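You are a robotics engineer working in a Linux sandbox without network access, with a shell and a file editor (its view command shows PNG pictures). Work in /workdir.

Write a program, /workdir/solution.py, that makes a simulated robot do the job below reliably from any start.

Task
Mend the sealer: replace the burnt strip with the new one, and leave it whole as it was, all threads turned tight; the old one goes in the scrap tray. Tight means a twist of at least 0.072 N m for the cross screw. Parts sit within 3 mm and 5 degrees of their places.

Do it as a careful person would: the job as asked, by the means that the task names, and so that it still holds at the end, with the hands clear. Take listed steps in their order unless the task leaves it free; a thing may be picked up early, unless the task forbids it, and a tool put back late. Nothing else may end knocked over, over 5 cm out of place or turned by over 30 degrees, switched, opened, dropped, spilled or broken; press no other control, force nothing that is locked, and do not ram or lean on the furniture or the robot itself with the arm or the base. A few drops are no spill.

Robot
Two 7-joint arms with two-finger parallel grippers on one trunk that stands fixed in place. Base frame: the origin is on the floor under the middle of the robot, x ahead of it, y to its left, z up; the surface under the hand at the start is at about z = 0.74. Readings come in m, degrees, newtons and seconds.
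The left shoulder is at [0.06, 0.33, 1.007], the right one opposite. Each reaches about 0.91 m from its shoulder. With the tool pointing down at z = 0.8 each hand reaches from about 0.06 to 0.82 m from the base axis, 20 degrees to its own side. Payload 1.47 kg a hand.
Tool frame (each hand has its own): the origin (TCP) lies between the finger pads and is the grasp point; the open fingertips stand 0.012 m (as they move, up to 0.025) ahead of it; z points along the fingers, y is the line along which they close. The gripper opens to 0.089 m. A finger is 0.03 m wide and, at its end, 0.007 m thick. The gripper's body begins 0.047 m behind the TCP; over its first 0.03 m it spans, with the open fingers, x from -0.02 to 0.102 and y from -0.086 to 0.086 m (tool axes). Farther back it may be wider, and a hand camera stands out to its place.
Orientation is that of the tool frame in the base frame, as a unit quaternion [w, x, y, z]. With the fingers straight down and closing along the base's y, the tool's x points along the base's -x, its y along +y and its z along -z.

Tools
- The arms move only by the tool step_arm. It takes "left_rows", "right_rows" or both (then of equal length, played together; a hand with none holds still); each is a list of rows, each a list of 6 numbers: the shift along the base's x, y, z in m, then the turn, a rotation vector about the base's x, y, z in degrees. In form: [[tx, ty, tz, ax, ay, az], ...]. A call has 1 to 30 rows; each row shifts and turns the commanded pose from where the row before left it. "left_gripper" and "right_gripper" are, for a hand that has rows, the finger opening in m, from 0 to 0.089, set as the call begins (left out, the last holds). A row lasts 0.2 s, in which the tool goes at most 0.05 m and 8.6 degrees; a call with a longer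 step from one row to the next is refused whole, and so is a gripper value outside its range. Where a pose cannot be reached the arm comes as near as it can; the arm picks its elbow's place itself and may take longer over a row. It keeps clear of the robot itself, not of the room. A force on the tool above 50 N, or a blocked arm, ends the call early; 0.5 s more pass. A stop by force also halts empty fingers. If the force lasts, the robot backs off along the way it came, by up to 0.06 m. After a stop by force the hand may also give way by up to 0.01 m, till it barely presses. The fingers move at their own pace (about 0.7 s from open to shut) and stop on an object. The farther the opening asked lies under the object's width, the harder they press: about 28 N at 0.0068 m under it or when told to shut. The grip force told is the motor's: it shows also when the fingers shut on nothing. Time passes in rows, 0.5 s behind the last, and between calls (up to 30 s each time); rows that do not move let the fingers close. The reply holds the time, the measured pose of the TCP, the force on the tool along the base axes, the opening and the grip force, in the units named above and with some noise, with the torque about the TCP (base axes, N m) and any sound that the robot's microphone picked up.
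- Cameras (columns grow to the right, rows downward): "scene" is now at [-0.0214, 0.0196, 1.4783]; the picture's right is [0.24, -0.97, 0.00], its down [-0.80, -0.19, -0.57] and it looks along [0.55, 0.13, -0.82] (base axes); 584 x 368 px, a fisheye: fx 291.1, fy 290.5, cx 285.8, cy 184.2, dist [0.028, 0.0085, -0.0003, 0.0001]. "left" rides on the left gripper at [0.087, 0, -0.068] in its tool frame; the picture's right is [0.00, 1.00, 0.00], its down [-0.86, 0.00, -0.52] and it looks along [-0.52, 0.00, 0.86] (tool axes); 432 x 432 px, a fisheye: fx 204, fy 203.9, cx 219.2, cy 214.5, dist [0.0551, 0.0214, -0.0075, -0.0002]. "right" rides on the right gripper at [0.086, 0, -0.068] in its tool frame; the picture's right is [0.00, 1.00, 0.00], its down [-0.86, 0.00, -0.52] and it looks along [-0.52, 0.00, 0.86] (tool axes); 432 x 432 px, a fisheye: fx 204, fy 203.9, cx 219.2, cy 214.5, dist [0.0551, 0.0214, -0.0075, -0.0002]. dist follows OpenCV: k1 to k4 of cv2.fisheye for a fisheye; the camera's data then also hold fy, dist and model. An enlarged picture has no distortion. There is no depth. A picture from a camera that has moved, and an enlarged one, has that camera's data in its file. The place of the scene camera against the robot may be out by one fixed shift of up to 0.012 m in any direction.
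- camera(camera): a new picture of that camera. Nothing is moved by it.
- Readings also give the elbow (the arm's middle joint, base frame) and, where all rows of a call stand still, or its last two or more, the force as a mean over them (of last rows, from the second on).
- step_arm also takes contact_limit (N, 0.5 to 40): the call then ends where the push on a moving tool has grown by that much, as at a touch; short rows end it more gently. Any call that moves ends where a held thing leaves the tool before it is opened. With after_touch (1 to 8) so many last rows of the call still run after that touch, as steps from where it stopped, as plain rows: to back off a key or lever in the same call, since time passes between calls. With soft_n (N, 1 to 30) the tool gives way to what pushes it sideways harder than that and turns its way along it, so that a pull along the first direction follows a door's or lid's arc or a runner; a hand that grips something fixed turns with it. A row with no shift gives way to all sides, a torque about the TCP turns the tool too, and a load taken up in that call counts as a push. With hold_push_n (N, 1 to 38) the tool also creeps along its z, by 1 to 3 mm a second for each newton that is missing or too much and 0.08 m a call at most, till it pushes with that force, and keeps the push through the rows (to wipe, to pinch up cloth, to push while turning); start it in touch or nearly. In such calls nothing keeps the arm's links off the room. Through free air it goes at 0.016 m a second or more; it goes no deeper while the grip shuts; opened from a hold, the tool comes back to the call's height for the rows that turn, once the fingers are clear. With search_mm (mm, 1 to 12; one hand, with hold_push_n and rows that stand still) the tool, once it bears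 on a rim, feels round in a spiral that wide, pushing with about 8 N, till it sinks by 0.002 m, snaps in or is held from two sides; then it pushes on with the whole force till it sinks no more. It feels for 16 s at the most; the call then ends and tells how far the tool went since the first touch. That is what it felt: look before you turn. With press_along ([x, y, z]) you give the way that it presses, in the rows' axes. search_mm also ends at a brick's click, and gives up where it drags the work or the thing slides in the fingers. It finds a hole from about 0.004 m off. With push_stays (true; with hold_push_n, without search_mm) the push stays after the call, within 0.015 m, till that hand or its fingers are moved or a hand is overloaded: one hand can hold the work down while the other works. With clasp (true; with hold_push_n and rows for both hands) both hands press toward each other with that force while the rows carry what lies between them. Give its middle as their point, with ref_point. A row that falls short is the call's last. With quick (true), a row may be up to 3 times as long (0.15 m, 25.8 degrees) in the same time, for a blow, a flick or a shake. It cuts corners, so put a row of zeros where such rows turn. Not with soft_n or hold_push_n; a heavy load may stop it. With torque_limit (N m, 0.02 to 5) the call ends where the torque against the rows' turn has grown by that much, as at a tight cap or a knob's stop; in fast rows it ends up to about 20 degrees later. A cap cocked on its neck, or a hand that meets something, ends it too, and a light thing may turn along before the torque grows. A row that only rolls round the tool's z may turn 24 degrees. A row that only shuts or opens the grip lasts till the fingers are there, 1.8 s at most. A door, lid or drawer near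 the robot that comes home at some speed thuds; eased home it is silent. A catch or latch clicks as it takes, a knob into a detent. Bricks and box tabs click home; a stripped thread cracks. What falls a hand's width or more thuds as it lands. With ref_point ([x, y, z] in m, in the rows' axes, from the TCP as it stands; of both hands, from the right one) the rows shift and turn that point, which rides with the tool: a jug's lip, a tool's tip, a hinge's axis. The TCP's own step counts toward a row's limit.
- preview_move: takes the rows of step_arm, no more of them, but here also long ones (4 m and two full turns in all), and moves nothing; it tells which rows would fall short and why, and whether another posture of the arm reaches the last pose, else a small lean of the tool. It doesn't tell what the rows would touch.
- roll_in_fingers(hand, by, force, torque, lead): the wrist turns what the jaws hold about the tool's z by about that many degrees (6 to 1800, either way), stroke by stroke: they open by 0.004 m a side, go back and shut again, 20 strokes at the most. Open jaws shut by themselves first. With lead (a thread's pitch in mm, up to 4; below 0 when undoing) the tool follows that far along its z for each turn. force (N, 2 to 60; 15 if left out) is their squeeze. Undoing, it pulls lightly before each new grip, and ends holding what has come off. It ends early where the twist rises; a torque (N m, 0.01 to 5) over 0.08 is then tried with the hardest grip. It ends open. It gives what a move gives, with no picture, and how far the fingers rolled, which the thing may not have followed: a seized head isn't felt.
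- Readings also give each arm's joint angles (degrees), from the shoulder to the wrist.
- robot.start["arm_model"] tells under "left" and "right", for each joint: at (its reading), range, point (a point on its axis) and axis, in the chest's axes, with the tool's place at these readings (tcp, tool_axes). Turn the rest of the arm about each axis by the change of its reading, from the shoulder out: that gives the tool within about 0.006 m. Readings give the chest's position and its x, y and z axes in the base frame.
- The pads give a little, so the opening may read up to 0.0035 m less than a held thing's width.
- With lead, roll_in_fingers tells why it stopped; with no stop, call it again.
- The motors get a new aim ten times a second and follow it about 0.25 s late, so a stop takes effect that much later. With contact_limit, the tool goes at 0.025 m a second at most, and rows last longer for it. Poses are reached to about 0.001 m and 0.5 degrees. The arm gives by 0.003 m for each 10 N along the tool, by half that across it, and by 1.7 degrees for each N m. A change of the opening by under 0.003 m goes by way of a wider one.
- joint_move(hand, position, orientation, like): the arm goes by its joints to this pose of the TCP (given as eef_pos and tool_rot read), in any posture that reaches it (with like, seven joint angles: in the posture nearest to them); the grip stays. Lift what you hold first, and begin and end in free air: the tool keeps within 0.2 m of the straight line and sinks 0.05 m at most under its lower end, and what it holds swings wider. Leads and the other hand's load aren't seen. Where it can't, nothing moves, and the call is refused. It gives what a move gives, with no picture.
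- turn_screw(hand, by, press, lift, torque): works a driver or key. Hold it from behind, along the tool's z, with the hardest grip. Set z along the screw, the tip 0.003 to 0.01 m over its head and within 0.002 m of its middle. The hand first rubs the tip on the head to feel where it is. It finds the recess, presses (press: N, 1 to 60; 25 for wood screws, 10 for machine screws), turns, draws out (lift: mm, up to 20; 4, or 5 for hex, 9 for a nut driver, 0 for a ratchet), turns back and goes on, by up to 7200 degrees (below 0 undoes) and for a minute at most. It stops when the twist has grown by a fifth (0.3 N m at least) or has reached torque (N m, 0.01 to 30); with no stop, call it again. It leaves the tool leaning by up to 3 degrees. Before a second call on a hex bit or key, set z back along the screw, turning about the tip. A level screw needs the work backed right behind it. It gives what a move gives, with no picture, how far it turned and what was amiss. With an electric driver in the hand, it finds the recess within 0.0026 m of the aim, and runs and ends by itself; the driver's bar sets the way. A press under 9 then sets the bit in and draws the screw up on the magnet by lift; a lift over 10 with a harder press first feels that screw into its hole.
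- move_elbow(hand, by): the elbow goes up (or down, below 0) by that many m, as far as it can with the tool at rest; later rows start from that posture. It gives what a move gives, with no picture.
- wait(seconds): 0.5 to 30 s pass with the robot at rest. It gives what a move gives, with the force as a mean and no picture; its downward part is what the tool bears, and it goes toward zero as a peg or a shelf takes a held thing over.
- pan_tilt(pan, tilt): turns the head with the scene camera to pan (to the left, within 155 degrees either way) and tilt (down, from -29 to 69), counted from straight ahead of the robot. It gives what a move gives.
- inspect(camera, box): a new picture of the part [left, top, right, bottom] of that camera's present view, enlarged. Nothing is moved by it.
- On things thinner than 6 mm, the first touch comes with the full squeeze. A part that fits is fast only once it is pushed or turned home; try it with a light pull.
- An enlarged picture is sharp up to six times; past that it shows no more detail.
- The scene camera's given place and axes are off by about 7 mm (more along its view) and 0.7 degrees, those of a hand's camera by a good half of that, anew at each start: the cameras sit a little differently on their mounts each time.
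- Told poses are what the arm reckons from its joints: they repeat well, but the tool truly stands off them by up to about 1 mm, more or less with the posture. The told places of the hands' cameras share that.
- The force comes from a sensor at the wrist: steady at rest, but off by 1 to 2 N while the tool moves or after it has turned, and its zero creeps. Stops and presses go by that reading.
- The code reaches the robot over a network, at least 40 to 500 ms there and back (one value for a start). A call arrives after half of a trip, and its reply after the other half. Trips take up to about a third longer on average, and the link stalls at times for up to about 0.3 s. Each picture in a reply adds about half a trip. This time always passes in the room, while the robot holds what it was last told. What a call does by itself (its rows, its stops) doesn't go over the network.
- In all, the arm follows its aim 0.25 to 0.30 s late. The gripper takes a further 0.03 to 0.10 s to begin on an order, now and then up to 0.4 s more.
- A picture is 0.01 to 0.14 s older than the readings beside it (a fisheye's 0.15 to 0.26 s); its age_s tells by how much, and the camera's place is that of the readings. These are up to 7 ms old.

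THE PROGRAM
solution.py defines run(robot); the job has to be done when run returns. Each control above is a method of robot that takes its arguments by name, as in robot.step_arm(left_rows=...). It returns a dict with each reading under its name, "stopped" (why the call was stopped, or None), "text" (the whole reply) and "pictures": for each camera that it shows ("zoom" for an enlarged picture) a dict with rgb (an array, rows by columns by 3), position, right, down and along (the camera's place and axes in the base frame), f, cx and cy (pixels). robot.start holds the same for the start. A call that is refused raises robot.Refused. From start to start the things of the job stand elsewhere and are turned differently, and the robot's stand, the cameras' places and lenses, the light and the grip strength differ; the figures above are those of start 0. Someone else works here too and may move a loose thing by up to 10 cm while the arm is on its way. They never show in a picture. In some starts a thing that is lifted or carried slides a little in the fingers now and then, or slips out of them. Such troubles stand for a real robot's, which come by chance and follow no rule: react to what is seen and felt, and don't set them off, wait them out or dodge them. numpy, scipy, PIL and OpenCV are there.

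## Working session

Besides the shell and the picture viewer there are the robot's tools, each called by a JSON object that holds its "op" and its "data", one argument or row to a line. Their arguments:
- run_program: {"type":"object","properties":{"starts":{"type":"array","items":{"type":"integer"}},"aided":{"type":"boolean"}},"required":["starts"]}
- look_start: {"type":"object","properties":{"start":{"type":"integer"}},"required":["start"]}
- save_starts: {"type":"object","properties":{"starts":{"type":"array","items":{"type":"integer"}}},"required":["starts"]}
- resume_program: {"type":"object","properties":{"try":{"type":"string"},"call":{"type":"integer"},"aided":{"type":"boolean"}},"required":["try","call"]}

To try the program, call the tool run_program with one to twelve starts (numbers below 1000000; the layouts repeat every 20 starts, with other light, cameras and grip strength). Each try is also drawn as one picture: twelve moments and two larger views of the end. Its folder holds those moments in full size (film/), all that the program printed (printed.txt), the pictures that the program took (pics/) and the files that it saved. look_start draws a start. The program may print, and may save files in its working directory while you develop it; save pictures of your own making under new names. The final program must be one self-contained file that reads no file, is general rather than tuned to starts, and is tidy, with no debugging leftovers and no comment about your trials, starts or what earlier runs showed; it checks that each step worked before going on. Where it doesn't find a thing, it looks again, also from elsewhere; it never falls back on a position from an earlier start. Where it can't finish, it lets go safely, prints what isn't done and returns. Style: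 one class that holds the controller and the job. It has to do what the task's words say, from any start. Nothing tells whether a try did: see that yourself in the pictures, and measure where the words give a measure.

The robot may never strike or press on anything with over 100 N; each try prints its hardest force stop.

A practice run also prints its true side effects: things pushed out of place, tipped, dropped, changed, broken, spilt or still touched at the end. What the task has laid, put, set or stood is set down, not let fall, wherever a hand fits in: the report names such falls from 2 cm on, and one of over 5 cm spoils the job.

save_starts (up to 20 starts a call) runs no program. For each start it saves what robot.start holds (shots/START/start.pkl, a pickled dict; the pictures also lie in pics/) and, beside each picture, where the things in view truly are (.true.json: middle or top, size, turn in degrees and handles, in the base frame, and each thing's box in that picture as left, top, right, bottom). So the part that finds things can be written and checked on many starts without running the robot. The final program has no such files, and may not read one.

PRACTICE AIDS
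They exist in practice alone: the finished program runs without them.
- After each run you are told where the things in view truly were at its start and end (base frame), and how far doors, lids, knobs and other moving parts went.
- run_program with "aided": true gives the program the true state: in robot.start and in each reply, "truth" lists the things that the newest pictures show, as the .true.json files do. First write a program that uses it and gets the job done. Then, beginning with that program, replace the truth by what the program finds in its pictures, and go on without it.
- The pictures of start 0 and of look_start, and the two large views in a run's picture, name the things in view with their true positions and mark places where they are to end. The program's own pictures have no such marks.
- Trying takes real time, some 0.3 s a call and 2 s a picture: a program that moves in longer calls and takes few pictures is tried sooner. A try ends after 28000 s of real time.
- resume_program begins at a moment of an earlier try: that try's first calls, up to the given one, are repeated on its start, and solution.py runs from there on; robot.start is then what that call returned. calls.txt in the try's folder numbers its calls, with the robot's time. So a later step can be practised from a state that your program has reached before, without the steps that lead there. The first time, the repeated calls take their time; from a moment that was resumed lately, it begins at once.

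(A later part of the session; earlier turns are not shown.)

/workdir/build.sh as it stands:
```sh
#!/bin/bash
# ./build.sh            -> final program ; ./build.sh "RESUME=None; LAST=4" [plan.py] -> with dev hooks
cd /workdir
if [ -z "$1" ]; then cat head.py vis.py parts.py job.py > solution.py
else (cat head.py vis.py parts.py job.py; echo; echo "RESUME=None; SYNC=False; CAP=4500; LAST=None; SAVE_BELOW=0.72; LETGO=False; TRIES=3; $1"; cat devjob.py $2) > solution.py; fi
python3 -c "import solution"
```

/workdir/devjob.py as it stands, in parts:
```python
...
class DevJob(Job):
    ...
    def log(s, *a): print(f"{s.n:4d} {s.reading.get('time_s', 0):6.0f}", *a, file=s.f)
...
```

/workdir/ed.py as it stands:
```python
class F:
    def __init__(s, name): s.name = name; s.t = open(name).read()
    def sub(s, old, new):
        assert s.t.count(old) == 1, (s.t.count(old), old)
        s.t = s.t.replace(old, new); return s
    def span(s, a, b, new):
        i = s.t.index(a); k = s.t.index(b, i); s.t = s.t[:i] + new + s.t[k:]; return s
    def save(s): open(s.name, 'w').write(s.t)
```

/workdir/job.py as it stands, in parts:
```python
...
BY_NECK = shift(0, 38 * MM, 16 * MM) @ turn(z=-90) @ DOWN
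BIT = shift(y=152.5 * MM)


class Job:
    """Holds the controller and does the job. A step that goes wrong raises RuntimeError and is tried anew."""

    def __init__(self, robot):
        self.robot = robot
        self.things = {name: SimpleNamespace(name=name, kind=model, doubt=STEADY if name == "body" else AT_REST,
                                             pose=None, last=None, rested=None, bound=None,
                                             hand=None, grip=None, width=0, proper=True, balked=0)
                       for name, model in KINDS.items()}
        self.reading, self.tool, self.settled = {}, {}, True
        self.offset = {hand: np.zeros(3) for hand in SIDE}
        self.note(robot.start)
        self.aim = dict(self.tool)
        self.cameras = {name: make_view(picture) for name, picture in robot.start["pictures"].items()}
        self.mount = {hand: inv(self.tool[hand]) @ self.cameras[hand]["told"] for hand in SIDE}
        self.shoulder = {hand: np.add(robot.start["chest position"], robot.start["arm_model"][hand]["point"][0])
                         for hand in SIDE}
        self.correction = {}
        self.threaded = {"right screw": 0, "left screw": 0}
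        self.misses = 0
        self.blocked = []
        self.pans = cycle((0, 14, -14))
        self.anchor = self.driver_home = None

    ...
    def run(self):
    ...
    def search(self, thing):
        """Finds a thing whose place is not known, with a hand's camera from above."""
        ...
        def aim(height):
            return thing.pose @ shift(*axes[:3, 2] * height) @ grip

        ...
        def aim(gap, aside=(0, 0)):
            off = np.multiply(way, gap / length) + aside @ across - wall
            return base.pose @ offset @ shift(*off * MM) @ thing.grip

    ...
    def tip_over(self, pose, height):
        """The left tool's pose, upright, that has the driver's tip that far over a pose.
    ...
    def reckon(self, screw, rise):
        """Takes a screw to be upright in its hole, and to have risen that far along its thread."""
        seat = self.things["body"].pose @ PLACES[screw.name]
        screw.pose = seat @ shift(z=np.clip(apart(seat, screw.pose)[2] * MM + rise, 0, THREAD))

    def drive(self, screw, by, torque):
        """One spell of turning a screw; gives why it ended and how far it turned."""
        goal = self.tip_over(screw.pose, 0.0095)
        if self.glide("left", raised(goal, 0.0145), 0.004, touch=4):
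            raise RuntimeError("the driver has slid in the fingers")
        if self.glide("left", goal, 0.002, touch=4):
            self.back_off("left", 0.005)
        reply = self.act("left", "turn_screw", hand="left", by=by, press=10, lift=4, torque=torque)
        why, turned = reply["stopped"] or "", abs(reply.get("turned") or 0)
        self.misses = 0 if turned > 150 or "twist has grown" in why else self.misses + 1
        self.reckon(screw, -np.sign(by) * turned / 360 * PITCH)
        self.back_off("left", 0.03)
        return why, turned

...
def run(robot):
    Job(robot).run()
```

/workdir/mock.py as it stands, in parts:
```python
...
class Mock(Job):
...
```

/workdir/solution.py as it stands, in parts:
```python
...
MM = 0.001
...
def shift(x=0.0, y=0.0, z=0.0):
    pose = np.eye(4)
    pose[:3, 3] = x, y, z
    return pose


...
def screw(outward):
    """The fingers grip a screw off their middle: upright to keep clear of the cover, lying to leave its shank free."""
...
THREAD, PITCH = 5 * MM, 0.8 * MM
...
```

```bash
cd /workdir; cat > /tmp/tb.py <<'E'
import re,glob,numpy as np
from scipy.spatial.transform import Rotation as R
np.set_printoptions(precision=1,suppress=True,linewidth=200)
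D=R.from_euler('y',180,degrees=True).as_matrix()
def arr(s): return np.array([float(x) for x in s.split()])
for f in sorted(glob.glob('runs/03[89]_start*/log.txt')):
    rows={};miss={}
    for l in open(f):
        if ' DRIVER ' in l: tip=arr(re.findall(r'\[([^\]]*)\]',l)[0])
        if 'HEIGHT' in l: name=l.split()[3]
        m=re.search(r'(step_|turn_) l +\d+ \[([^\]]*)\] \[([^\]]*)\]',l)
        if m:
            p,M=arr(m.group(2)),R.from_rotvec(arr(m.group(3)),degrees=True).as_matrix()@D
            if m.group(1)=='step_': last=(p,M)
            else:
                t=re.search(r'turned: (-?[\d.]+)',l); t=abs(float(t.group(1))) if t else 0
                if 'no recess' in l: miss[name]=miss.get(name,0)+1
                elif t>100 and ('stopped' not in l or 'grown' in l):
                    a=last[0]+last[1]@tip; b=p+M@tip
                    rows.setdefault(name,[]).append(((b-a)[:2],(M-last[1])[:2,:2],last[1][:2,:2],M[:2,:2]))
    allr=[(n,r) for n in rows for r in rows[n]]
    if len(allr)<6: continue
    # b + M bt = a + bs  ->  (b-a) = bs - M bt ; aim error = M0 bt - bs
    A=np.vstack([np.hstack([np.eye(2),-r[3]]) for n,r in allr]); y=np.concatenate([r[0] for n,r in allr])
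    x=np.linalg.lstsq(np.vstack([A,.3*np.eye(4)]),np.r_[y,0,0,0,0],rcond=None)[0]; M0=allr[0][1][2]
    print(f[5:17],len(allr),'miss',miss,'bs',x[:2],'bt',x[2:],'aim err (tool xy)',x[2:]-M0.T@x[:2],'rms',round(float(np.std(y-A@x)),1),'tipx',tip[:2])
E
python3 /tmp/tb.py
```

```text
038_start200 9 miss {} bs [-0.8  0.4] bt [-1.1  1. ] aim err (tool xy) [-0.7  0.2] rms 0.6 tipx [-8.5  0.6]
038_start201 13 miss {} bs [0.5 0.4] bt [-0.8  0.1] aim err (tool xy) [-0.3  0.7] rms 0.8 tipx [ 1.4 -0.1]
038_start202 12 miss {} bs [1.3 2. ] bt [-0.5  0.1] aim err (tool xy) [1.6 1.4] rms 0.8 tipx [-5.5  0.3]
038_start204 15 miss {'right': 2} bs [-0.5  1.4] bt [-2.8 -0.1] aim err (tool xy) [-1.4 -0.6] rms 1.4 tipx [-3.7  0.4]
038_start205 6 miss {} bs [4.9 2.7] bt [-1.3  5.8] aim err (tool xy) [ 1.4 10.7] rms 1.3 tipx [-2.1  0.5]
038_start206 15 miss {'left': 2, 'right': 1} bs [-0.   1.4] bt [-0.2 -0.2] aim err (tool xy) [ 1.2 -0.2] rms 1.0 tipx [-11.8   1.1]
038_start207 7 miss {'left': 1} bs [-0.8 -0. ] bt [-1.9  0.8] aim err (tool xy) [-1.9 -0. ] rms 0.4 tipx [-8.4  0.8]
038_start208 13 miss {} bs [-0.5  0.8] bt [-0.9 -0.2] aim err (tool xy) [-0.1 -0.7] rms 0.8 tipx [-7.6  0.4]
038_start209 10 miss {'right': 2} bs [-0.8  1.9] bt [-0.8 -0.4] aim err (tool xy) [ 1.1 -1.3] rms 0.9 tipx [-6.9 -0. ]
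038_start213 15 miss {'right': 3, 'left': 3} bs [0.7 1.3] bt [-3.6  0.5] aim err (tool xy) [-2.8  1.8] rms 1.7 tipx [2.5 0.2]
038_start215 13 miss {} bs [-1.9 -0.1] bt [ 0.4 -0.1] aim err (tool xy) [ 0.3 -1.9] rms 1.0 tipx [-2.   0.4]
039_start222 12 miss {'left': 2} bs [-1.2  1.8] bt [-0.8 -0.1] aim err (tool xy) [ 1.  -1.3] rms 1.4 tipx [-0. -0.]
039_start223 13 miss {} bs [-0.3  1.1] bt [-1.3  0.1] aim err (tool xy) [-0.2 -0.2] rms 0.8 tipx [-24.5  -0.2]
039_start230 13 miss {} bs [-0.1  0.5] bt [-0.9 -0.1] aim err (tool xy) [-0.4 -0.1] rms 1.2 tipx [-1.6 -0.5]
039_start231 12 miss {'right': 3, 'left': 6} bs [-2.   0.5] bt [0.1 0.2] aim err (tool xy) [ 0.6 -1.8] rms 2.4 tipx [-3.5  0.1]
039_start232 14 miss {} bs [-0.8  2.2] bt [-0.3  0.9] aim err (tool xy) [1.9 0.1] rms 0.9 tipx [-3.   2.8]
039_start233 14 miss {} bs [0.8 1.8] bt [-0.3  0.7] aim err (tool xy) [1.5 1.5] rms 0.8 tipx [ 0.4 -0.3]
039_start234 15 miss {'left': 1} bs [-2.5 -0.5] bt [-0.5 -0.8] aim err (tool xy) [-1.  -3.4] rms 3.0 tipx [-2.2  0.5]
039_start235 14 miss {'left': 1} bs [-1.7 -0.1] bt [-0.  -0.5] aim err (tool xy) [-0.1 -2.2] rms 3.2 tipx [-5.7 -0.1]
039_start236 16 miss {} bs [-1.   1.1] bt [-1.3 -0.1] aim err (tool xy) [-0.2 -1.1] rms 1.0 tipx [-6.4  0.3]
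039_start237 15 miss {'right': 3} bs [-2.6 -0.2] bt [-0.5 -1.6] aim err (tool xy) [-0.7 -4.2] rms 2.1 tipx [-4.9  0.3]
039_start238 12 miss {} bs [-0.2  0.8] bt [-1.  -0.5] aim err (tool xy) [-0.2 -0.7] rms 0.7 tipx [-0.2 -0.3]
039_start239 13 miss {'right': 1} bs [-1.4 -0.3] bt [-1. -0.] aim err (tool xy) [-1.3 -1.4] rms 1.5 tipx [-3.5 -0.4]
```

```bash
cd /workdir; cat > /tmp/e4.py <<'E'
import sys; sys.path.insert(0,'/workdir')
from ed import F
f=F('job.py')
f.sub('''BIT = shift(y=152.5 * MM)
''','''BIT = shift(y=152.5 * MM)

# Where the bit is aimed, in turn, beside the point at which the recess is seen (mm).
AIMS = (0, 0), (-1.1, 1.1), (-1.1, -1.1), (0, 0), (1.1, 1.1), (1.1, -1.1)
''')
f.sub('''        self.misses = 0
''','''        self.misses = self.aiming = 0
''')
f.sub('''        """One spell of turning a screw; gives why it ended and how far it turned."""
        goal = self.tip_over(screw.pose, 0.0095)
''','''        """One spell of turning a screw; gives why it ended and how far it turned. A miss changes the aim."""
        goal = shift(*np.multiply(AIMS[self.aiming], MM)) @ self.tip_over(screw.pose, 0.0095)
''')
f.sub('''        self.reckon(screw, -np.sign(by) * turned / 360 * PITCH)
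''','''        self.aiming = (self.aiming + ("no recess" in why or "slid off" in why)) % len(AIMS)
        self.reckon(screw, -np.sign(by) * turned / 360 * PITCH)
''')
f.save()
E
python3 /tmp/e4.py; python3 - <<'E'
import sys; sys.path.insert(0,'/workdir')
import mock; from mock import *
m=Mock(0,(402,30)); m.run(); m=Mock(0,(502,-20)); m.aiming=1; m.run()
E
./build.sh; cat head.py; wc -l solution.py; awk 'length>120' solution.py; grep -n -i 'truth\|open(\|pickle\|imwrite\|debug\|DevJob\|start [0-9]' solution.py; python3 -m pyflakes solution.py 2>&1 | head
```

```text
The sealer is mended.
The sealer is mended.
"""Mends the pouch sealer: swaps the burnt strip for the new one and puts the sealer together again.

Things are found by their colours and outlines, then measured by fitting models of their edges to
enlarged pictures. Each is measured before it is gripped, in the fingers, and after it is let go.
"""
from contextlib import suppress
from functools import partial
from itertools import cycle, product
from types import SimpleNamespace

1809 solution.py
python3.13: No module named pyflakes
```

{"op": "run_program", "data": {
  "starts": [300,302,304,306,308,311,313,315,317,319],
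  "aided": false
}}

```text
start 300: the program ran to its end; ended at 3498 s after 1469 calls; force stops 0; side effects: none; picture: runs/040_start300/film.png
truly, at the start (base frame, m): new strip middle [0.272, 0.3, 0.764], turned -90.0 degrees; strip cover middle [0.402, 0.03, 0.82], turned -90.0 degrees; sealer arm middle [0.402, 0.027, 0.851], turned -90.0 degrees; hinge pin middle [0.395, 0.182, 0.846], turned -90.0 degrees; sealer scrap top [0.48, -0.305, 0.756], turned -90.0 degrees; sealer body middle [0.401, 0.03, 0.805], turned -90.0 degrees; leaflet middle [0.635, 0.2, 0.885], turned -90.0 degrees; sealer board middle [0.467, 0.0, 0.754], turned -90.0 degrees; cross screwdriver middle [0.262, -0.27, 0.767], turned 90.0 degrees; scrap tray middle [0.48, -0.305, 0.762], turned -90.0 degrees
truly, at the end (base frame, m): strip cover middle [0.402, 0.028, 0.82], turned -90.0 degrees; sealer arm middle [0.402, 0.028, 0.851], turned -90.0 degrees; hinge pin middle [0.396, 0.182, 0.846], turned -89.0 degrees; cross screw middle [0.402, 0.148, 0.813], turned 135.0 degrees; burnt strip middle [0.478, -0.305, 0.76], turned -90.0 degrees; sealer scrap top [0.48, -0.305, 0.756], turned -90.0 degrees; cross screwdriver middle [0.262, -0.268, 0.767], turned 90.0 degrees; scrap tray middle [0.48, -0.305, 0.762], turned -90.0 degrees
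The sealer is mended.

start 302: the program ran to its end; ended at 2673 s after 1282 calls; force stops 0; side effects: none; picture: runs/040_start302/film.png
truly, at the start (base frame, m): new strip middle [0.322, 0.3, 0.764], turned -90.0 degrees; strip cover middle [0.452, 0.03, 0.82], turned -90.0 degrees; sealer arm middle [0.452, 0.027, 0.851], turned -90.0 degrees; hinge pin middle [0.445, 0.182, 0.846], turned -90.0 degrees; sealer scrap top [0.53, -0.305, 0.756], turned -90.0 degrees; sealer body middle [0.451, 0.03, 0.805], turned -90.0 degrees; cross screwdriver middle [0.312, -0.27, 0.767], turned 90.0 degrees; sealer board middle [0.517, 0.0, 0.754], turned -90.0 degrees; scrap tray middle [0.53, -0.305, 0.762], turned -90.0 degrees; leaflet middle [0.685, 0.2, 0.885], turned -90.0 degrees
truly, at the end (base frame, m): strip cover middle [0.452, 0.031, 0.82], turned -90.0 degrees; sealer arm middle [0.452, 0.027, 0.851], turned -90.0 degrees; hinge pin middle [0.446, 0.182, 0.846], turned -91.0 degrees; cross screw middle [0.452, 0.148, 0.813], turned -62.0 degrees; burnt strip middle [0.529, -0.306, 0.76], turned -90.0 degrees; sealer scrap top [0.53, -0.305, 0.756], turned -90.0 degrees; cross screwdriver middle [0.311, -0.27, 0.767], turned 90.0 degrees; scrap tray middle [0.53, -0.305, 0.762], turned -90.0 degrees
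The sealer is mended.

start 304: the program ran to its end; ended at 2865 s after 1296 calls; force stops 0; side effects: none; picture: runs/040_start304/film.png
truly, at the start (base frame, m): new strip middle [0.272, 0.3, 0.764], turned -90.0 degrees; strip cover middle [0.402, 0.03, 0.82], turned -90.0 degrees; sealer arm middle [0.402, 0.027, 0.851], turned -90.0 degrees; hinge pin middle [0.395, 0.182, 0.846], turned -90.0 degrees; sealer scrap top [0.48, -0.305, 0.756], turned -90.0 degrees; leaflet middle [0.635, 0.2, 0.885], turned -90.0 degrees; sealer body middle [0.401, 0.03, 0.805], turned -90.0 degrees; cross screwdriver middle [0.262, -0.27, 0.767], turned 90.0 degrees; sealer board middle [0.467, 0.0, 0.754], turned -90.0 degrees; scrap tray middle [0.48, -0.305, 0.762], turned -90.0 degrees
truly, at the end (base frame, m): strip cover middle [0.402, 0.029, 0.82], turned -90.0 degrees; sealer arm middle [0.403, 0.028, 0.851], turned -90.0 degrees; hinge pin middle [0.396, 0.182, 0.846], turned -89.0 degrees; cross screw middle [0.402, 0.148, 0.813], turned -121.0 degrees; burnt strip middle [0.477, -0.309, 0.76], turned -90.0 degrees; sealer scrap top [0.48, -0.305, 0.756], turned -90.0 degrees; cross screwdriver middle [0.261, -0.27, 0.767], turned 90.0 degrees; scrap tray middle [0.48, -0.305, 0.762], turned -90.0 degrees
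The sealer is mended.

start 306: the program ran to its end; ended at 2592 s after 1212 calls; force stops 0; side effects: none; picture: runs/040_start306/film.png
truly, at the start (base frame, m): new strip middle [0.322, 0.3, 0.764], turned -90.0 degrees; strip cover middle [0.452, 0.03, 0.82], turned -90.0 degrees; sealer arm middle [0.452, 0.027, 0.851], turned -90.0 degrees; hinge pin middle [0.445, 0.182, 0.846], turned -90.0 degrees; sealer scrap top [0.53, -0.305, 0.756], turned -90.0 degrees; sealer body middle [0.451, 0.03, 0.805], turned -90.0 degrees; cross screwdriver middle [0.312, -0.27, 0.767], turned 90.0 degrees; sealer board middle [0.517, 0.0, 0.754], turned -90.0 degrees; scrap tray middle [0.53, -0.305, 0.762], turned -90.0 degrees
truly, at the end (base frame, m): strip cover middle [0.452, 0.031, 0.82], turned -90.0 degrees; sealer arm middle [0.451, 0.028, 0.851], turned -90.0 degrees; hinge pin middle [0.446, 0.182, 0.846], turned -91.0 degrees; cross screw middle [0.452, 0.148, 0.813], turned -175.0 degrees; burnt strip middle [0.528, -0.307, 0.76], turned -90.0 degrees; sealer scrap top [0.53, -0.305, 0.756], turned -90.0 degrees; cross screwdriver middle [0.313, -0.269, 0.767], turned 90.0 degrees; scrap tray middle [0.53, -0.305, 0.762], turned -90.0 degrees
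The sealer is mended.

start 308: the program ran to its end; ended at 2518 s after 1219 calls; force stops 0; side effects: none; picture: runs/040_start308/film.png
truly, at the start (base frame, m): new strip middle [0.272, 0.4, 0.764], turned -90.0 degrees; strip cover middle [0.402, 0.13, 0.82], turned -90.0 degrees; sealer arm middle [0.402, 0.127, 0.851], turned -90.0 degrees; hinge pin middle [0.395, 0.282, 0.846], turned -90.0 degrees; sealer scrap top [0.48, -0.205, 0.756], turned -90.0 degrees; sealer body middle [0.401, 0.13, 0.805], turned -90.0 degrees; sealer board middle [0.467, 0.1, 0.754], turned -90.0 degrees; scrap tray middle [0.48, -0.205, 0.762], turned -90.0 degrees; cross screwdriver middle [0.262, -0.17, 0.767], turned 90.0 degrees; leaflet middle [0.635, 0.3, 0.885], turned -90.0 degrees
truly, at the end (base frame, m): strip cover middle [0.403, 0.13, 0.82], turned -90.0 degrees; sealer arm middle [0.403, 0.128, 0.851], turned -90.0 degrees; hinge pin middle [0.396, 0.282, 0.846], turned -90.0 degrees; cross screw middle [0.402, 0.248, 0.813], turned -61.0 degrees; burnt strip middle [0.478, -0.205, 0.76], turned -90.0 degrees; sealer scrap top [0.48, -0.205, 0.756], turned -90.0 degrees; leaflet middle [0.635, 0.3, 0.885], turned -90.0 degrees; cross screwdriver middle [0.261, -0.17, 0.767], turned 90.0 degrees; scrap tray middle [0.48, -0.205, 0.762], turned -90.0 degrees
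The sealer is mended.

start 311: the program ran to its end; ended at 2748 s after 1248 calls; force stops 0; side effects: none; picture: runs/040_start311/film.png
truly, at the start (base frame, m): new strip middle [0.272, 0.3, 0.764], turned -90.0 degrees; strip cover middle [0.402, 0.03, 0.82], turned -90.0 degrees; sealer arm middle [0.402, 0.027, 0.851], turned -90.0 degrees; hinge pin middle [0.395, 0.182, 0.846], turned -90.0 degrees; sealer scrap top [0.48, -0.305, 0.756], turned -90.0 degrees; leaflet middle [0.635, 0.2, 0.885], turned -90.0 degrees; sealer body middle [0.401, 0.03, 0.805], turned -90.0 degrees; cross screwdriver middle [0.262, -0.27, 0.767], turned 90.0 degrees; sealer board middle [0.467, 0.0, 0.754], turned -90.0 degrees; scrap tray middle [0.48, -0.305, 0.762], turned -90.0 degrees
truly, at the end (base frame, m): strip cover middle [0.402, 0.029, 0.82], turned -90.0 degrees; sealer arm middle [0.403, 0.027, 0.851], turned -90.0 degrees; hinge pin middle [0.396, 0.182, 0.846], turned -91.0 degrees; cross screw middle [0.402, 0.148, 0.813], turned 61.0 degrees; burnt strip middle [0.479, -0.306, 0.76], turned -91.0 degrees; sealer scrap top [0.48, -0.305, 0.756], turned -90.0 degrees; cross screwdriver middle [0.261, -0.27, 0.767], turned 90.0 degrees; scrap tray middle [0.48, -0.305, 0.762], turned -90.0 degrees
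The sealer is mended.

start 313: the program ran to its end; ended at 2890 s after 1372 calls; force stops 0; side effects: none; picture: runs/040_start313/film.png
truly, at the start (base frame, m): new strip middle [0.322, 0.35, 0.764], turned -90.0 degrees; strip cover middle [0.452, 0.08, 0.82], turned -90.0 degrees; sealer arm middle [0.452, 0.077, 0.851], turned -90.0 degrees; hinge pin middle [0.445, 0.232, 0.846], turned -90.0 degrees; sealer scrap top [0.53, -0.255, 0.756], turned -90.0 degrees; sealer body middle [0.451, 0.08, 0.805], turned -90.0 degrees; cross screwdriver middle [0.312, -0.22, 0.767], turned 90.0 degrees; sealer board middle [0.517, 0.05, 0.754], turned -90.0 degrees; scrap tray middle [0.53, -0.255, 0.762], turned -90.0 degrees; leaflet middle [0.685, 0.25, 0.885], turned -90.0 degrees
truly, at the end (base frame, m): strip cover middle [0.452, 0.081, 0.82], turned -90.0 degrees; sealer arm middle [0.453, 0.077, 0.851], turned -90.0 degrees; hinge pin middle [0.446, 0.232, 0.846], turned -90.0 degrees; cross screw middle [0.452, 0.198, 0.813], turned -54.0 degrees; burnt strip middle [0.529, -0.255, 0.76], turned -91.0 degrees; sealer scrap top [0.53, -0.255, 0.756], turned -90.0 degrees; cross screwdriver middle [0.308, -0.221, 0.765], turned 93.0 degrees; scrap tray middle [0.53, -0.255, 0.762], turned -90.0 degrees
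Trying to put the driver back: the driver slipped out of the fingers.
The sealer is mended.

start 315: the program ran to its end; ended at 2552 s after 1291 calls; force stops 0; side effects: none; picture: runs/040_start315/film.png
truly, at the start (base frame, m): new strip middle [0.372, 0.25, 0.764], turned -90.0 degrees; strip cover middle [0.502, -0.02, 0.82], turned -90.0 degrees; sealer arm middle [0.502, -0.023, 0.851], turned -90.0 degrees; hinge pin middle [0.495, 0.132, 0.846], turned -90.0 degrees; sealer scrap top [0.58, -0.355, 0.756], turned -90.0 degrees; cross screwdriver middle [0.362, -0.32, 0.767], turned 90.0 degrees; sealer body middle [0.5, -0.02, 0.805], turned -90.0 degrees
truly, at the end (base frame, m): strip cover middle [0.503, -0.02, 0.82], turned -90.0 degrees; sealer arm middle [0.502, -0.022, 0.851], turned -90.0 degrees; hinge pin middle [0.496, 0.132, 0.846], turned -91.0 degrees; cross screw middle [0.502, 0.098, 0.813], turned 94.0 degrees; burnt strip middle [0.578, -0.355, 0.76], turned -90.0 degrees; sealer scrap top [0.58, -0.355, 0.756], turned -90.0 degrees; cross screwdriver middle [0.362, -0.32, 0.767], turned 90.0 degrees; scrap tray middle [0.58, -0.355, 0.762], turned -90.0 degrees
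The sealer is mended.

start 317: the program ran to its end; ended at 3098 s after 1298 calls; force stops 0; side effects: none; picture: runs/040_start317/film.png
truly, at the start (base frame, m): new strip middle [0.322, 0.3, 0.764], turned -90.0 degrees; strip cover middle [0.452, 0.03, 0.82], turned -90.0 degrees; sealer arm middle [0.452, 0.027, 0.851], turned -90.0 degrees; hinge pin middle [0.445, 0.182, 0.846], turned -90.0 degrees; sealer scrap top [0.53, -0.305, 0.756], turned -90.0 degrees; sealer body middle [0.451, 0.03, 0.805], turned -90.0 degrees; leaflet middle [0.685, 0.2, 0.885], turned -90.0 degrees; cross screwdriver middle [0.312, -0.27, 0.767], turned 90.0 degrees; sealer board middle [0.517, 0.0, 0.754], turned -90.0 degrees; scrap tray middle [0.53, -0.305, 0.762], turned -90.0 degrees
truly, at the end (base frame, m): strip cover middle [0.451, 0.028, 0.82], turned -90.0 degrees; sealer arm middle [0.452, 0.027, 0.851], turned -90.0 degrees; hinge pin middle [0.446, 0.182, 0.846], turned -89.0 degrees; cross screw middle [0.452, 0.148, 0.813], turned 20.0 degrees; burnt strip middle [0.528, -0.305, 0.76], turned -90.0 degrees; sealer scrap top [0.53, -0.305, 0.756], turned -90.0 degrees; cross screwdriver middle [0.312, -0.27, 0.767], turned 90.0 degrees; scrap tray middle [0.53, -0.305, 0.762], turned -90.0 degrees
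The sealer is mended.

start 319: the program ran to its end; ended at 2480 s after 1238 calls; force stops 0; side effects: none; picture: runs/040_start319/film.png
truly, at the start (base frame, m): new strip middle [0.372, 0.25, 0.764], turned -90.0 degrees; strip cover middle [0.502, -0.02, 0.82], turned -90.0 degrees; sealer arm middle [0.502, -0.023, 0.851], turned -90.0 degrees; hinge pin middle [0.495, 0.132, 0.846], turned -90.0 degrees; sealer scrap top [0.58, -0.355, 0.756], turned -90.0 degrees; sealer body middle [0.5, -0.02, 0.805], turned -90.0 degrees; cross screwdriver middle [0.362, -0.32, 0.767], turned 90.0 degrees; sealer board middle [0.567, -0.05, 0.754], turned -90.0 degrees; leaflet middle [0.735, 0.15, 0.885], turned -90.0 degrees; scrap tray middle [0.58, -0.355, 0.762], turned -90.0 degrees
truly, at the end (base frame, m): strip cover middle [0.502, -0.019, 0.82], turned -90.0 degrees; sealer arm middle [0.501, -0.023, 0.851], turned -91.0 degrees; hinge pin middle [0.496, 0.131, 0.846], turned -90.0 degrees; cross screw middle [0.502, 0.098, 0.813], turned -144.0 degrees; burnt strip middle [0.581, -0.355, 0.76], turned -90.0 degrees; sealer scrap top [0.58, -0.355, 0.756], turned -90.0 degrees; cross screwdriver middle [0.363, -0.32, 0.767], turned 90.0 degrees; scrap tray middle [0.58, -0.355, 0.762], turned -90.0 degrees
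The sealer is mended.
```

View /workdir/runs/040_start313/film.png

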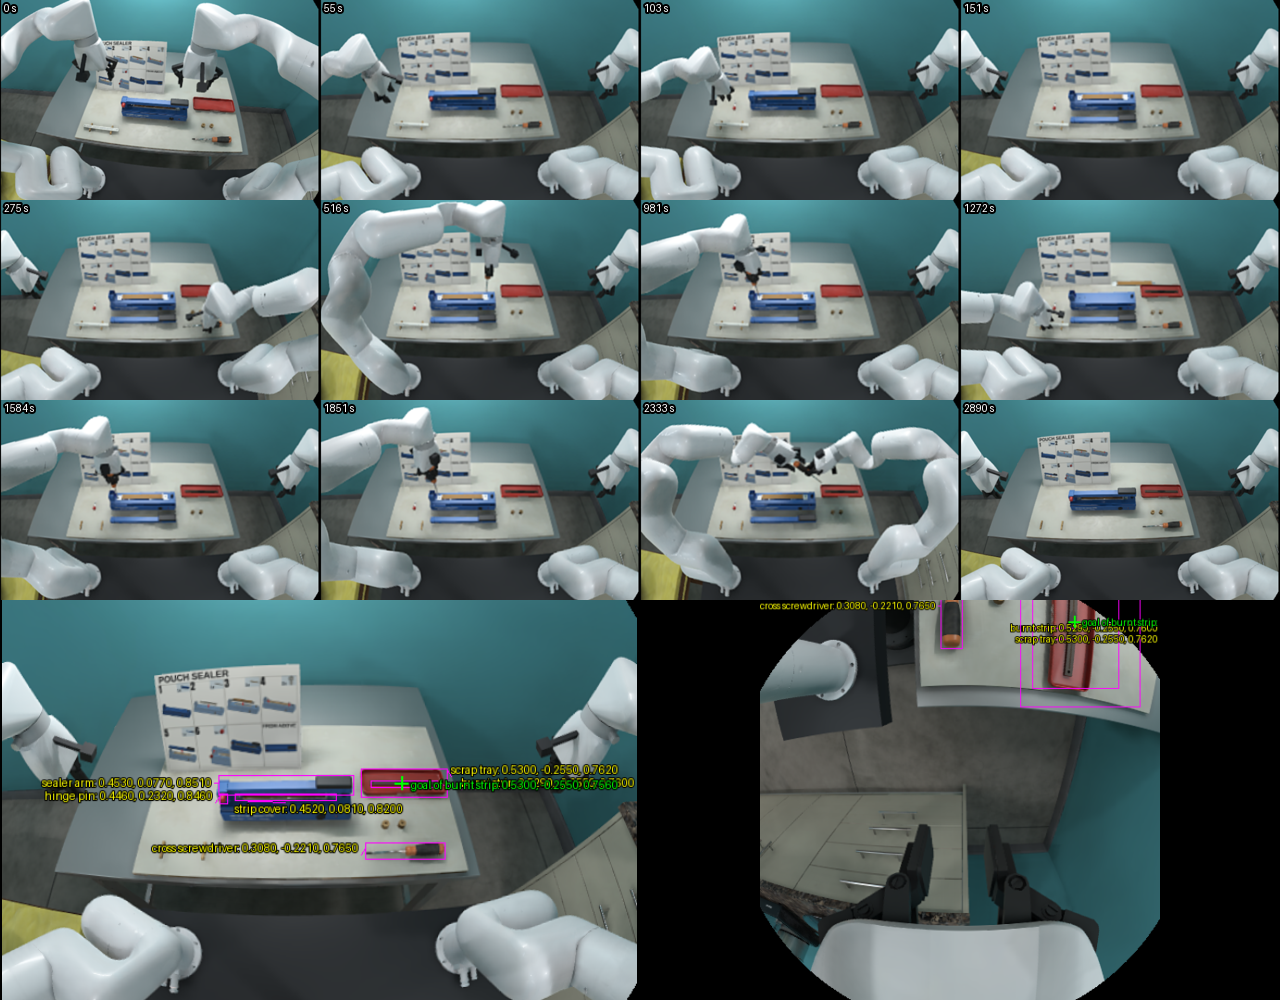

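```bash
cd /workdir; cmp solution.py runs/040_start300/solution.py && echo same; ls runs/040_start300 runs/040_start300/film; grep -n 'turn_screw' runs/040_start313/calls.txt | tail -4; tail -3 runs/040_start313/calls.txt; cat runs/040_start*/printed.txt | sort | uniq -c; sed -n 1,30p cp.py
```

```text
same
runs/040_start300:
calls.txt
film
film.png
pics
printed.txt
solution.py

runs/040_start300/film:
00_0s.png
01_49s.png
02_100s.png
03_178s.png
04_314s.png
05_600s.png
06_1087s.png
07_1336s.png
08_1646s.png
09_2253s.png
10_2856s.png
11_3498s.png
1125:1125 2461.8 s turn_screw
1146:1146 2547.2 s turn_screw
1167:1167 2609.8 s turn_screw
1188:1188 2649.2 s turn_screw
1370 2886.7 s wait
1371 2886.8 s inspect
1372 2890.1 s step_arm
     10 The sealer is mended.
      1 Trying to put the driver back: the driver slipped out of the fingers.
#!/usr/bin/env python3
# cp.py RUN START call... : montage of the pictures taken at (or just before) these calls
import sys
from t0 import *
run,start=int(sys.argv[1]),sys.argv[2]
ims=[]
for a in sys.argv[3:]:
    if ':' in a: start,a=a.split(':')
    P=callpics(run,start); n=max(k for k in P if k<=int(a)); im=cv2.resize(cv2.imread(P[n]),(450,450),interpolation=cv2.INTER_CUBIC); cv2.putText(im,f'{start}:{n}',(3,16),0,.6,(0,0,255),2); ims.append(im)
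c=min(4,len(ims)); ims+=[ims[0]*0]*(-len(ims)%c)
cv2.imwrite('/tmp/o.png',np.vstack([np.hstack(ims[k:k+c]) for k in range(0,len(ims),c)]))
```

```bash
cd /workdir; cmp solution.py runs/040_start300/solution.py && echo same; wc -l solution.py; python3 -m py_compile solution.py && echo compiles; grep -nE "open\(|pickle|truth|imwrite|\.save\(|np\.load" solution.py | head; cat cp.py; for s in 300 302 304 306 308 311 313 315 317 319; do echo "== $s"; grep -n "turn_screw" runs/040_start$s/calls.txt | tail -1 | cut -c1-140; done
```

```text
same
1809 solution.py
compiles
#!/usr/bin/env python3
# cp.py RUN START call... : montage of the pictures taken at (or just before) these calls
import sys
from t0 import *
run,start=int(sys.argv[1]),sys.argv[2]
ims=[]
for a in sys.argv[3:]:
    if ':' in a: start,a=a.split(':')
    P=callpics(run,start); n=max(k for k in P if k<=int(a)); im=cv2.resize(cv2.imread(P[n]),(450,450),interpolation=cv2.INTER_CUBIC); cv2.putText(im,f'{start}:{n}',(3,16),0,.6,(0,0,255),2); ims.append(im)
c=min(4,len(ims)); ims+=[ims[0]*0]*(-len(ims)%c)
cv2.imwrite('/tmp/o.png',np.vstack([np.hstack(ims[k:k+c]) for k in range(0,len(ims),c)]))
== 300
1313:1313 3271.3 s turn_screw
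== 302
1135:1135 2462.1 s turn_screw
== 304
1142:1142 2636.3 s turn_screw
== 306
1065:1065 2378.8 s turn_screw
== 308
1072:1072 2310.7 s turn_screw
== 311
1101:1101 2537.5 s turn_screw
== 313
1188:1188 2649.2 s turn_screw
== 315
1141:1141 2344.1 s turn_screw
== 317
1149:1149 2863.6 s turn_screw
== 319
1055:1055 2229.4 s turn_screw
```

```bash
cd /workdir; for s in 300 302 304 306 308 311 313 315 317 319; do echo "== $s"; cat runs/040_start$s/printed.txt | cut -c1-200 | tail -12; done; echo; L=$(grep -n "turn_screw" runs/040_start300/calls.txt | tail -1 | cut -d: -f1); sed -n "$((L-2)),$((L+30))p" runs/040_start300/calls.txt | cut -c1-130
```

```text
== 300
The sealer is mended.
== 302
The sealer is mended.
== 304
The sealer is mended.
== 306
The sealer is mended.
== 308
The sealer is mended.
== 311
The sealer is mended.
== 313
Trying to put the driver back: the driver slipped out of the fingers.
The sealer is mended.
== 315
The sealer is mended.
== 317
The sealer is mended.
== 319
The sealer is mended.

1311 3258.0 s step_arm
1312 3260.3 s step_arm
1313 3271.3 s turn_screw
1314 3273.6 s step_arm
1315 3274.9 s step_arm
1316 3276.8 s step_arm
1317 3281.1 s step_arm
1318 3284.4 s step_arm
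1319 3285.9 s step_arm
1320 3287.1 s wait
1321 3287.3 s camera
1322 3287.6 s inspect
1323 3287.8 s inspect
1324 3290.0 s step_arm
1325 3291.8 s step_arm
1326 3293.9 s step_arm
1327 3295.1 s wait
1328 3295.3 s camera
1329 3295.6 s inspect
1330 3295.8 s inspect
1331 3296.1 s inspect
1332 3298.2 s step_arm
1333 3300.1 s step_arm
1334 3304.3 s step_arm
1335 3307.7 s step_arm
1336 3309.2 s step_arm
1337 3310.4 s wait
1338 3310.6 s camera
1339 3310.8 s inspect
1340 3311.1 s inspect
1341 3317.2 s step_arm
1342 3318.5 s step_arm
1343 3322.2 s step_arm
```

```bash
cd /workdir; A=""; for s in 300 302 304 306 308 311 313 315 317 319; do L=$(grep "turn_screw" runs/040_start$s/calls.txt | tail -1 | cut -d' ' -f1); N=$(awk -v L=$L '$1>L && $4=="inspect"{c++; if(c==4){print $1; exit}}' runs/040_start$s/calls.txt); A="$A $s:$N"; done; echo $A; ./cp.py 40 300 $A && cp /tmp/o.png /tmp/final_screws.png
```

```text
300:1330 302:1152 304:1159 306:1082 308:1089 311:1118 313:1205 315:1158 317:1166 319:1072
```

View /tmp/final_screws.png

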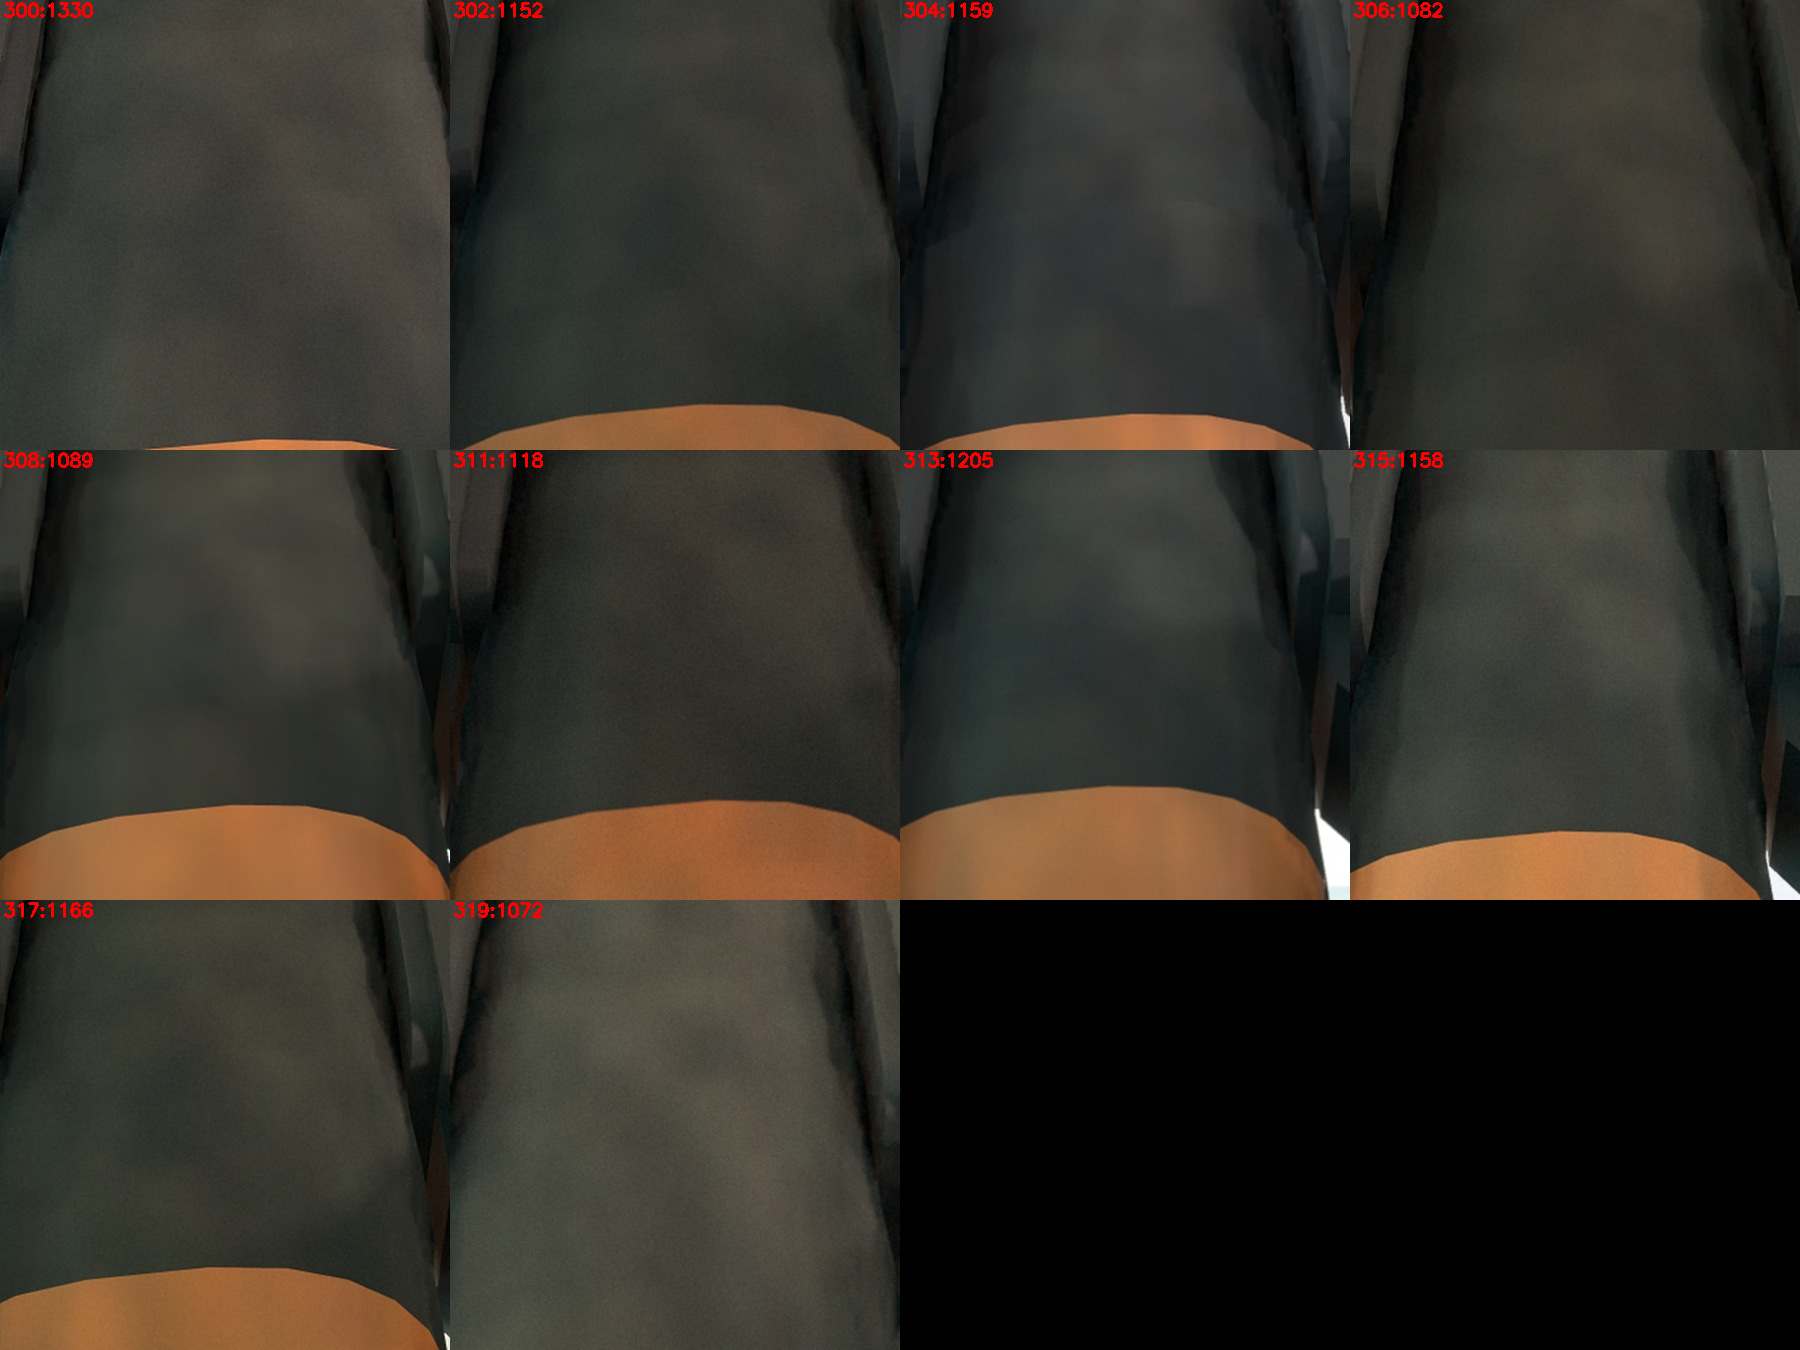

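```bash
cd /workdir; A=""; for s in 300 302 304 306 308 311 313 315 317 319; do L=$(grep "turn_screw" runs/040_start$s/calls.txt | tail -1 | cut -d' ' -f1); N=$(awk -v L=$L '$1>L && $4=="inspect"{c++; if(c==6){print $1; exit}}' runs/040_start$s/calls.txt); A="$A $s:$N"; done; echo $A; ./cp.py 40 300 $A && cp /tmp/o.png /tmp/final_screws2.png
```

```text
300:1339 302:1161 304:1168 306:1091 308:1098 311:1127 313:1214 315:1167 317:1175 319:1081
```

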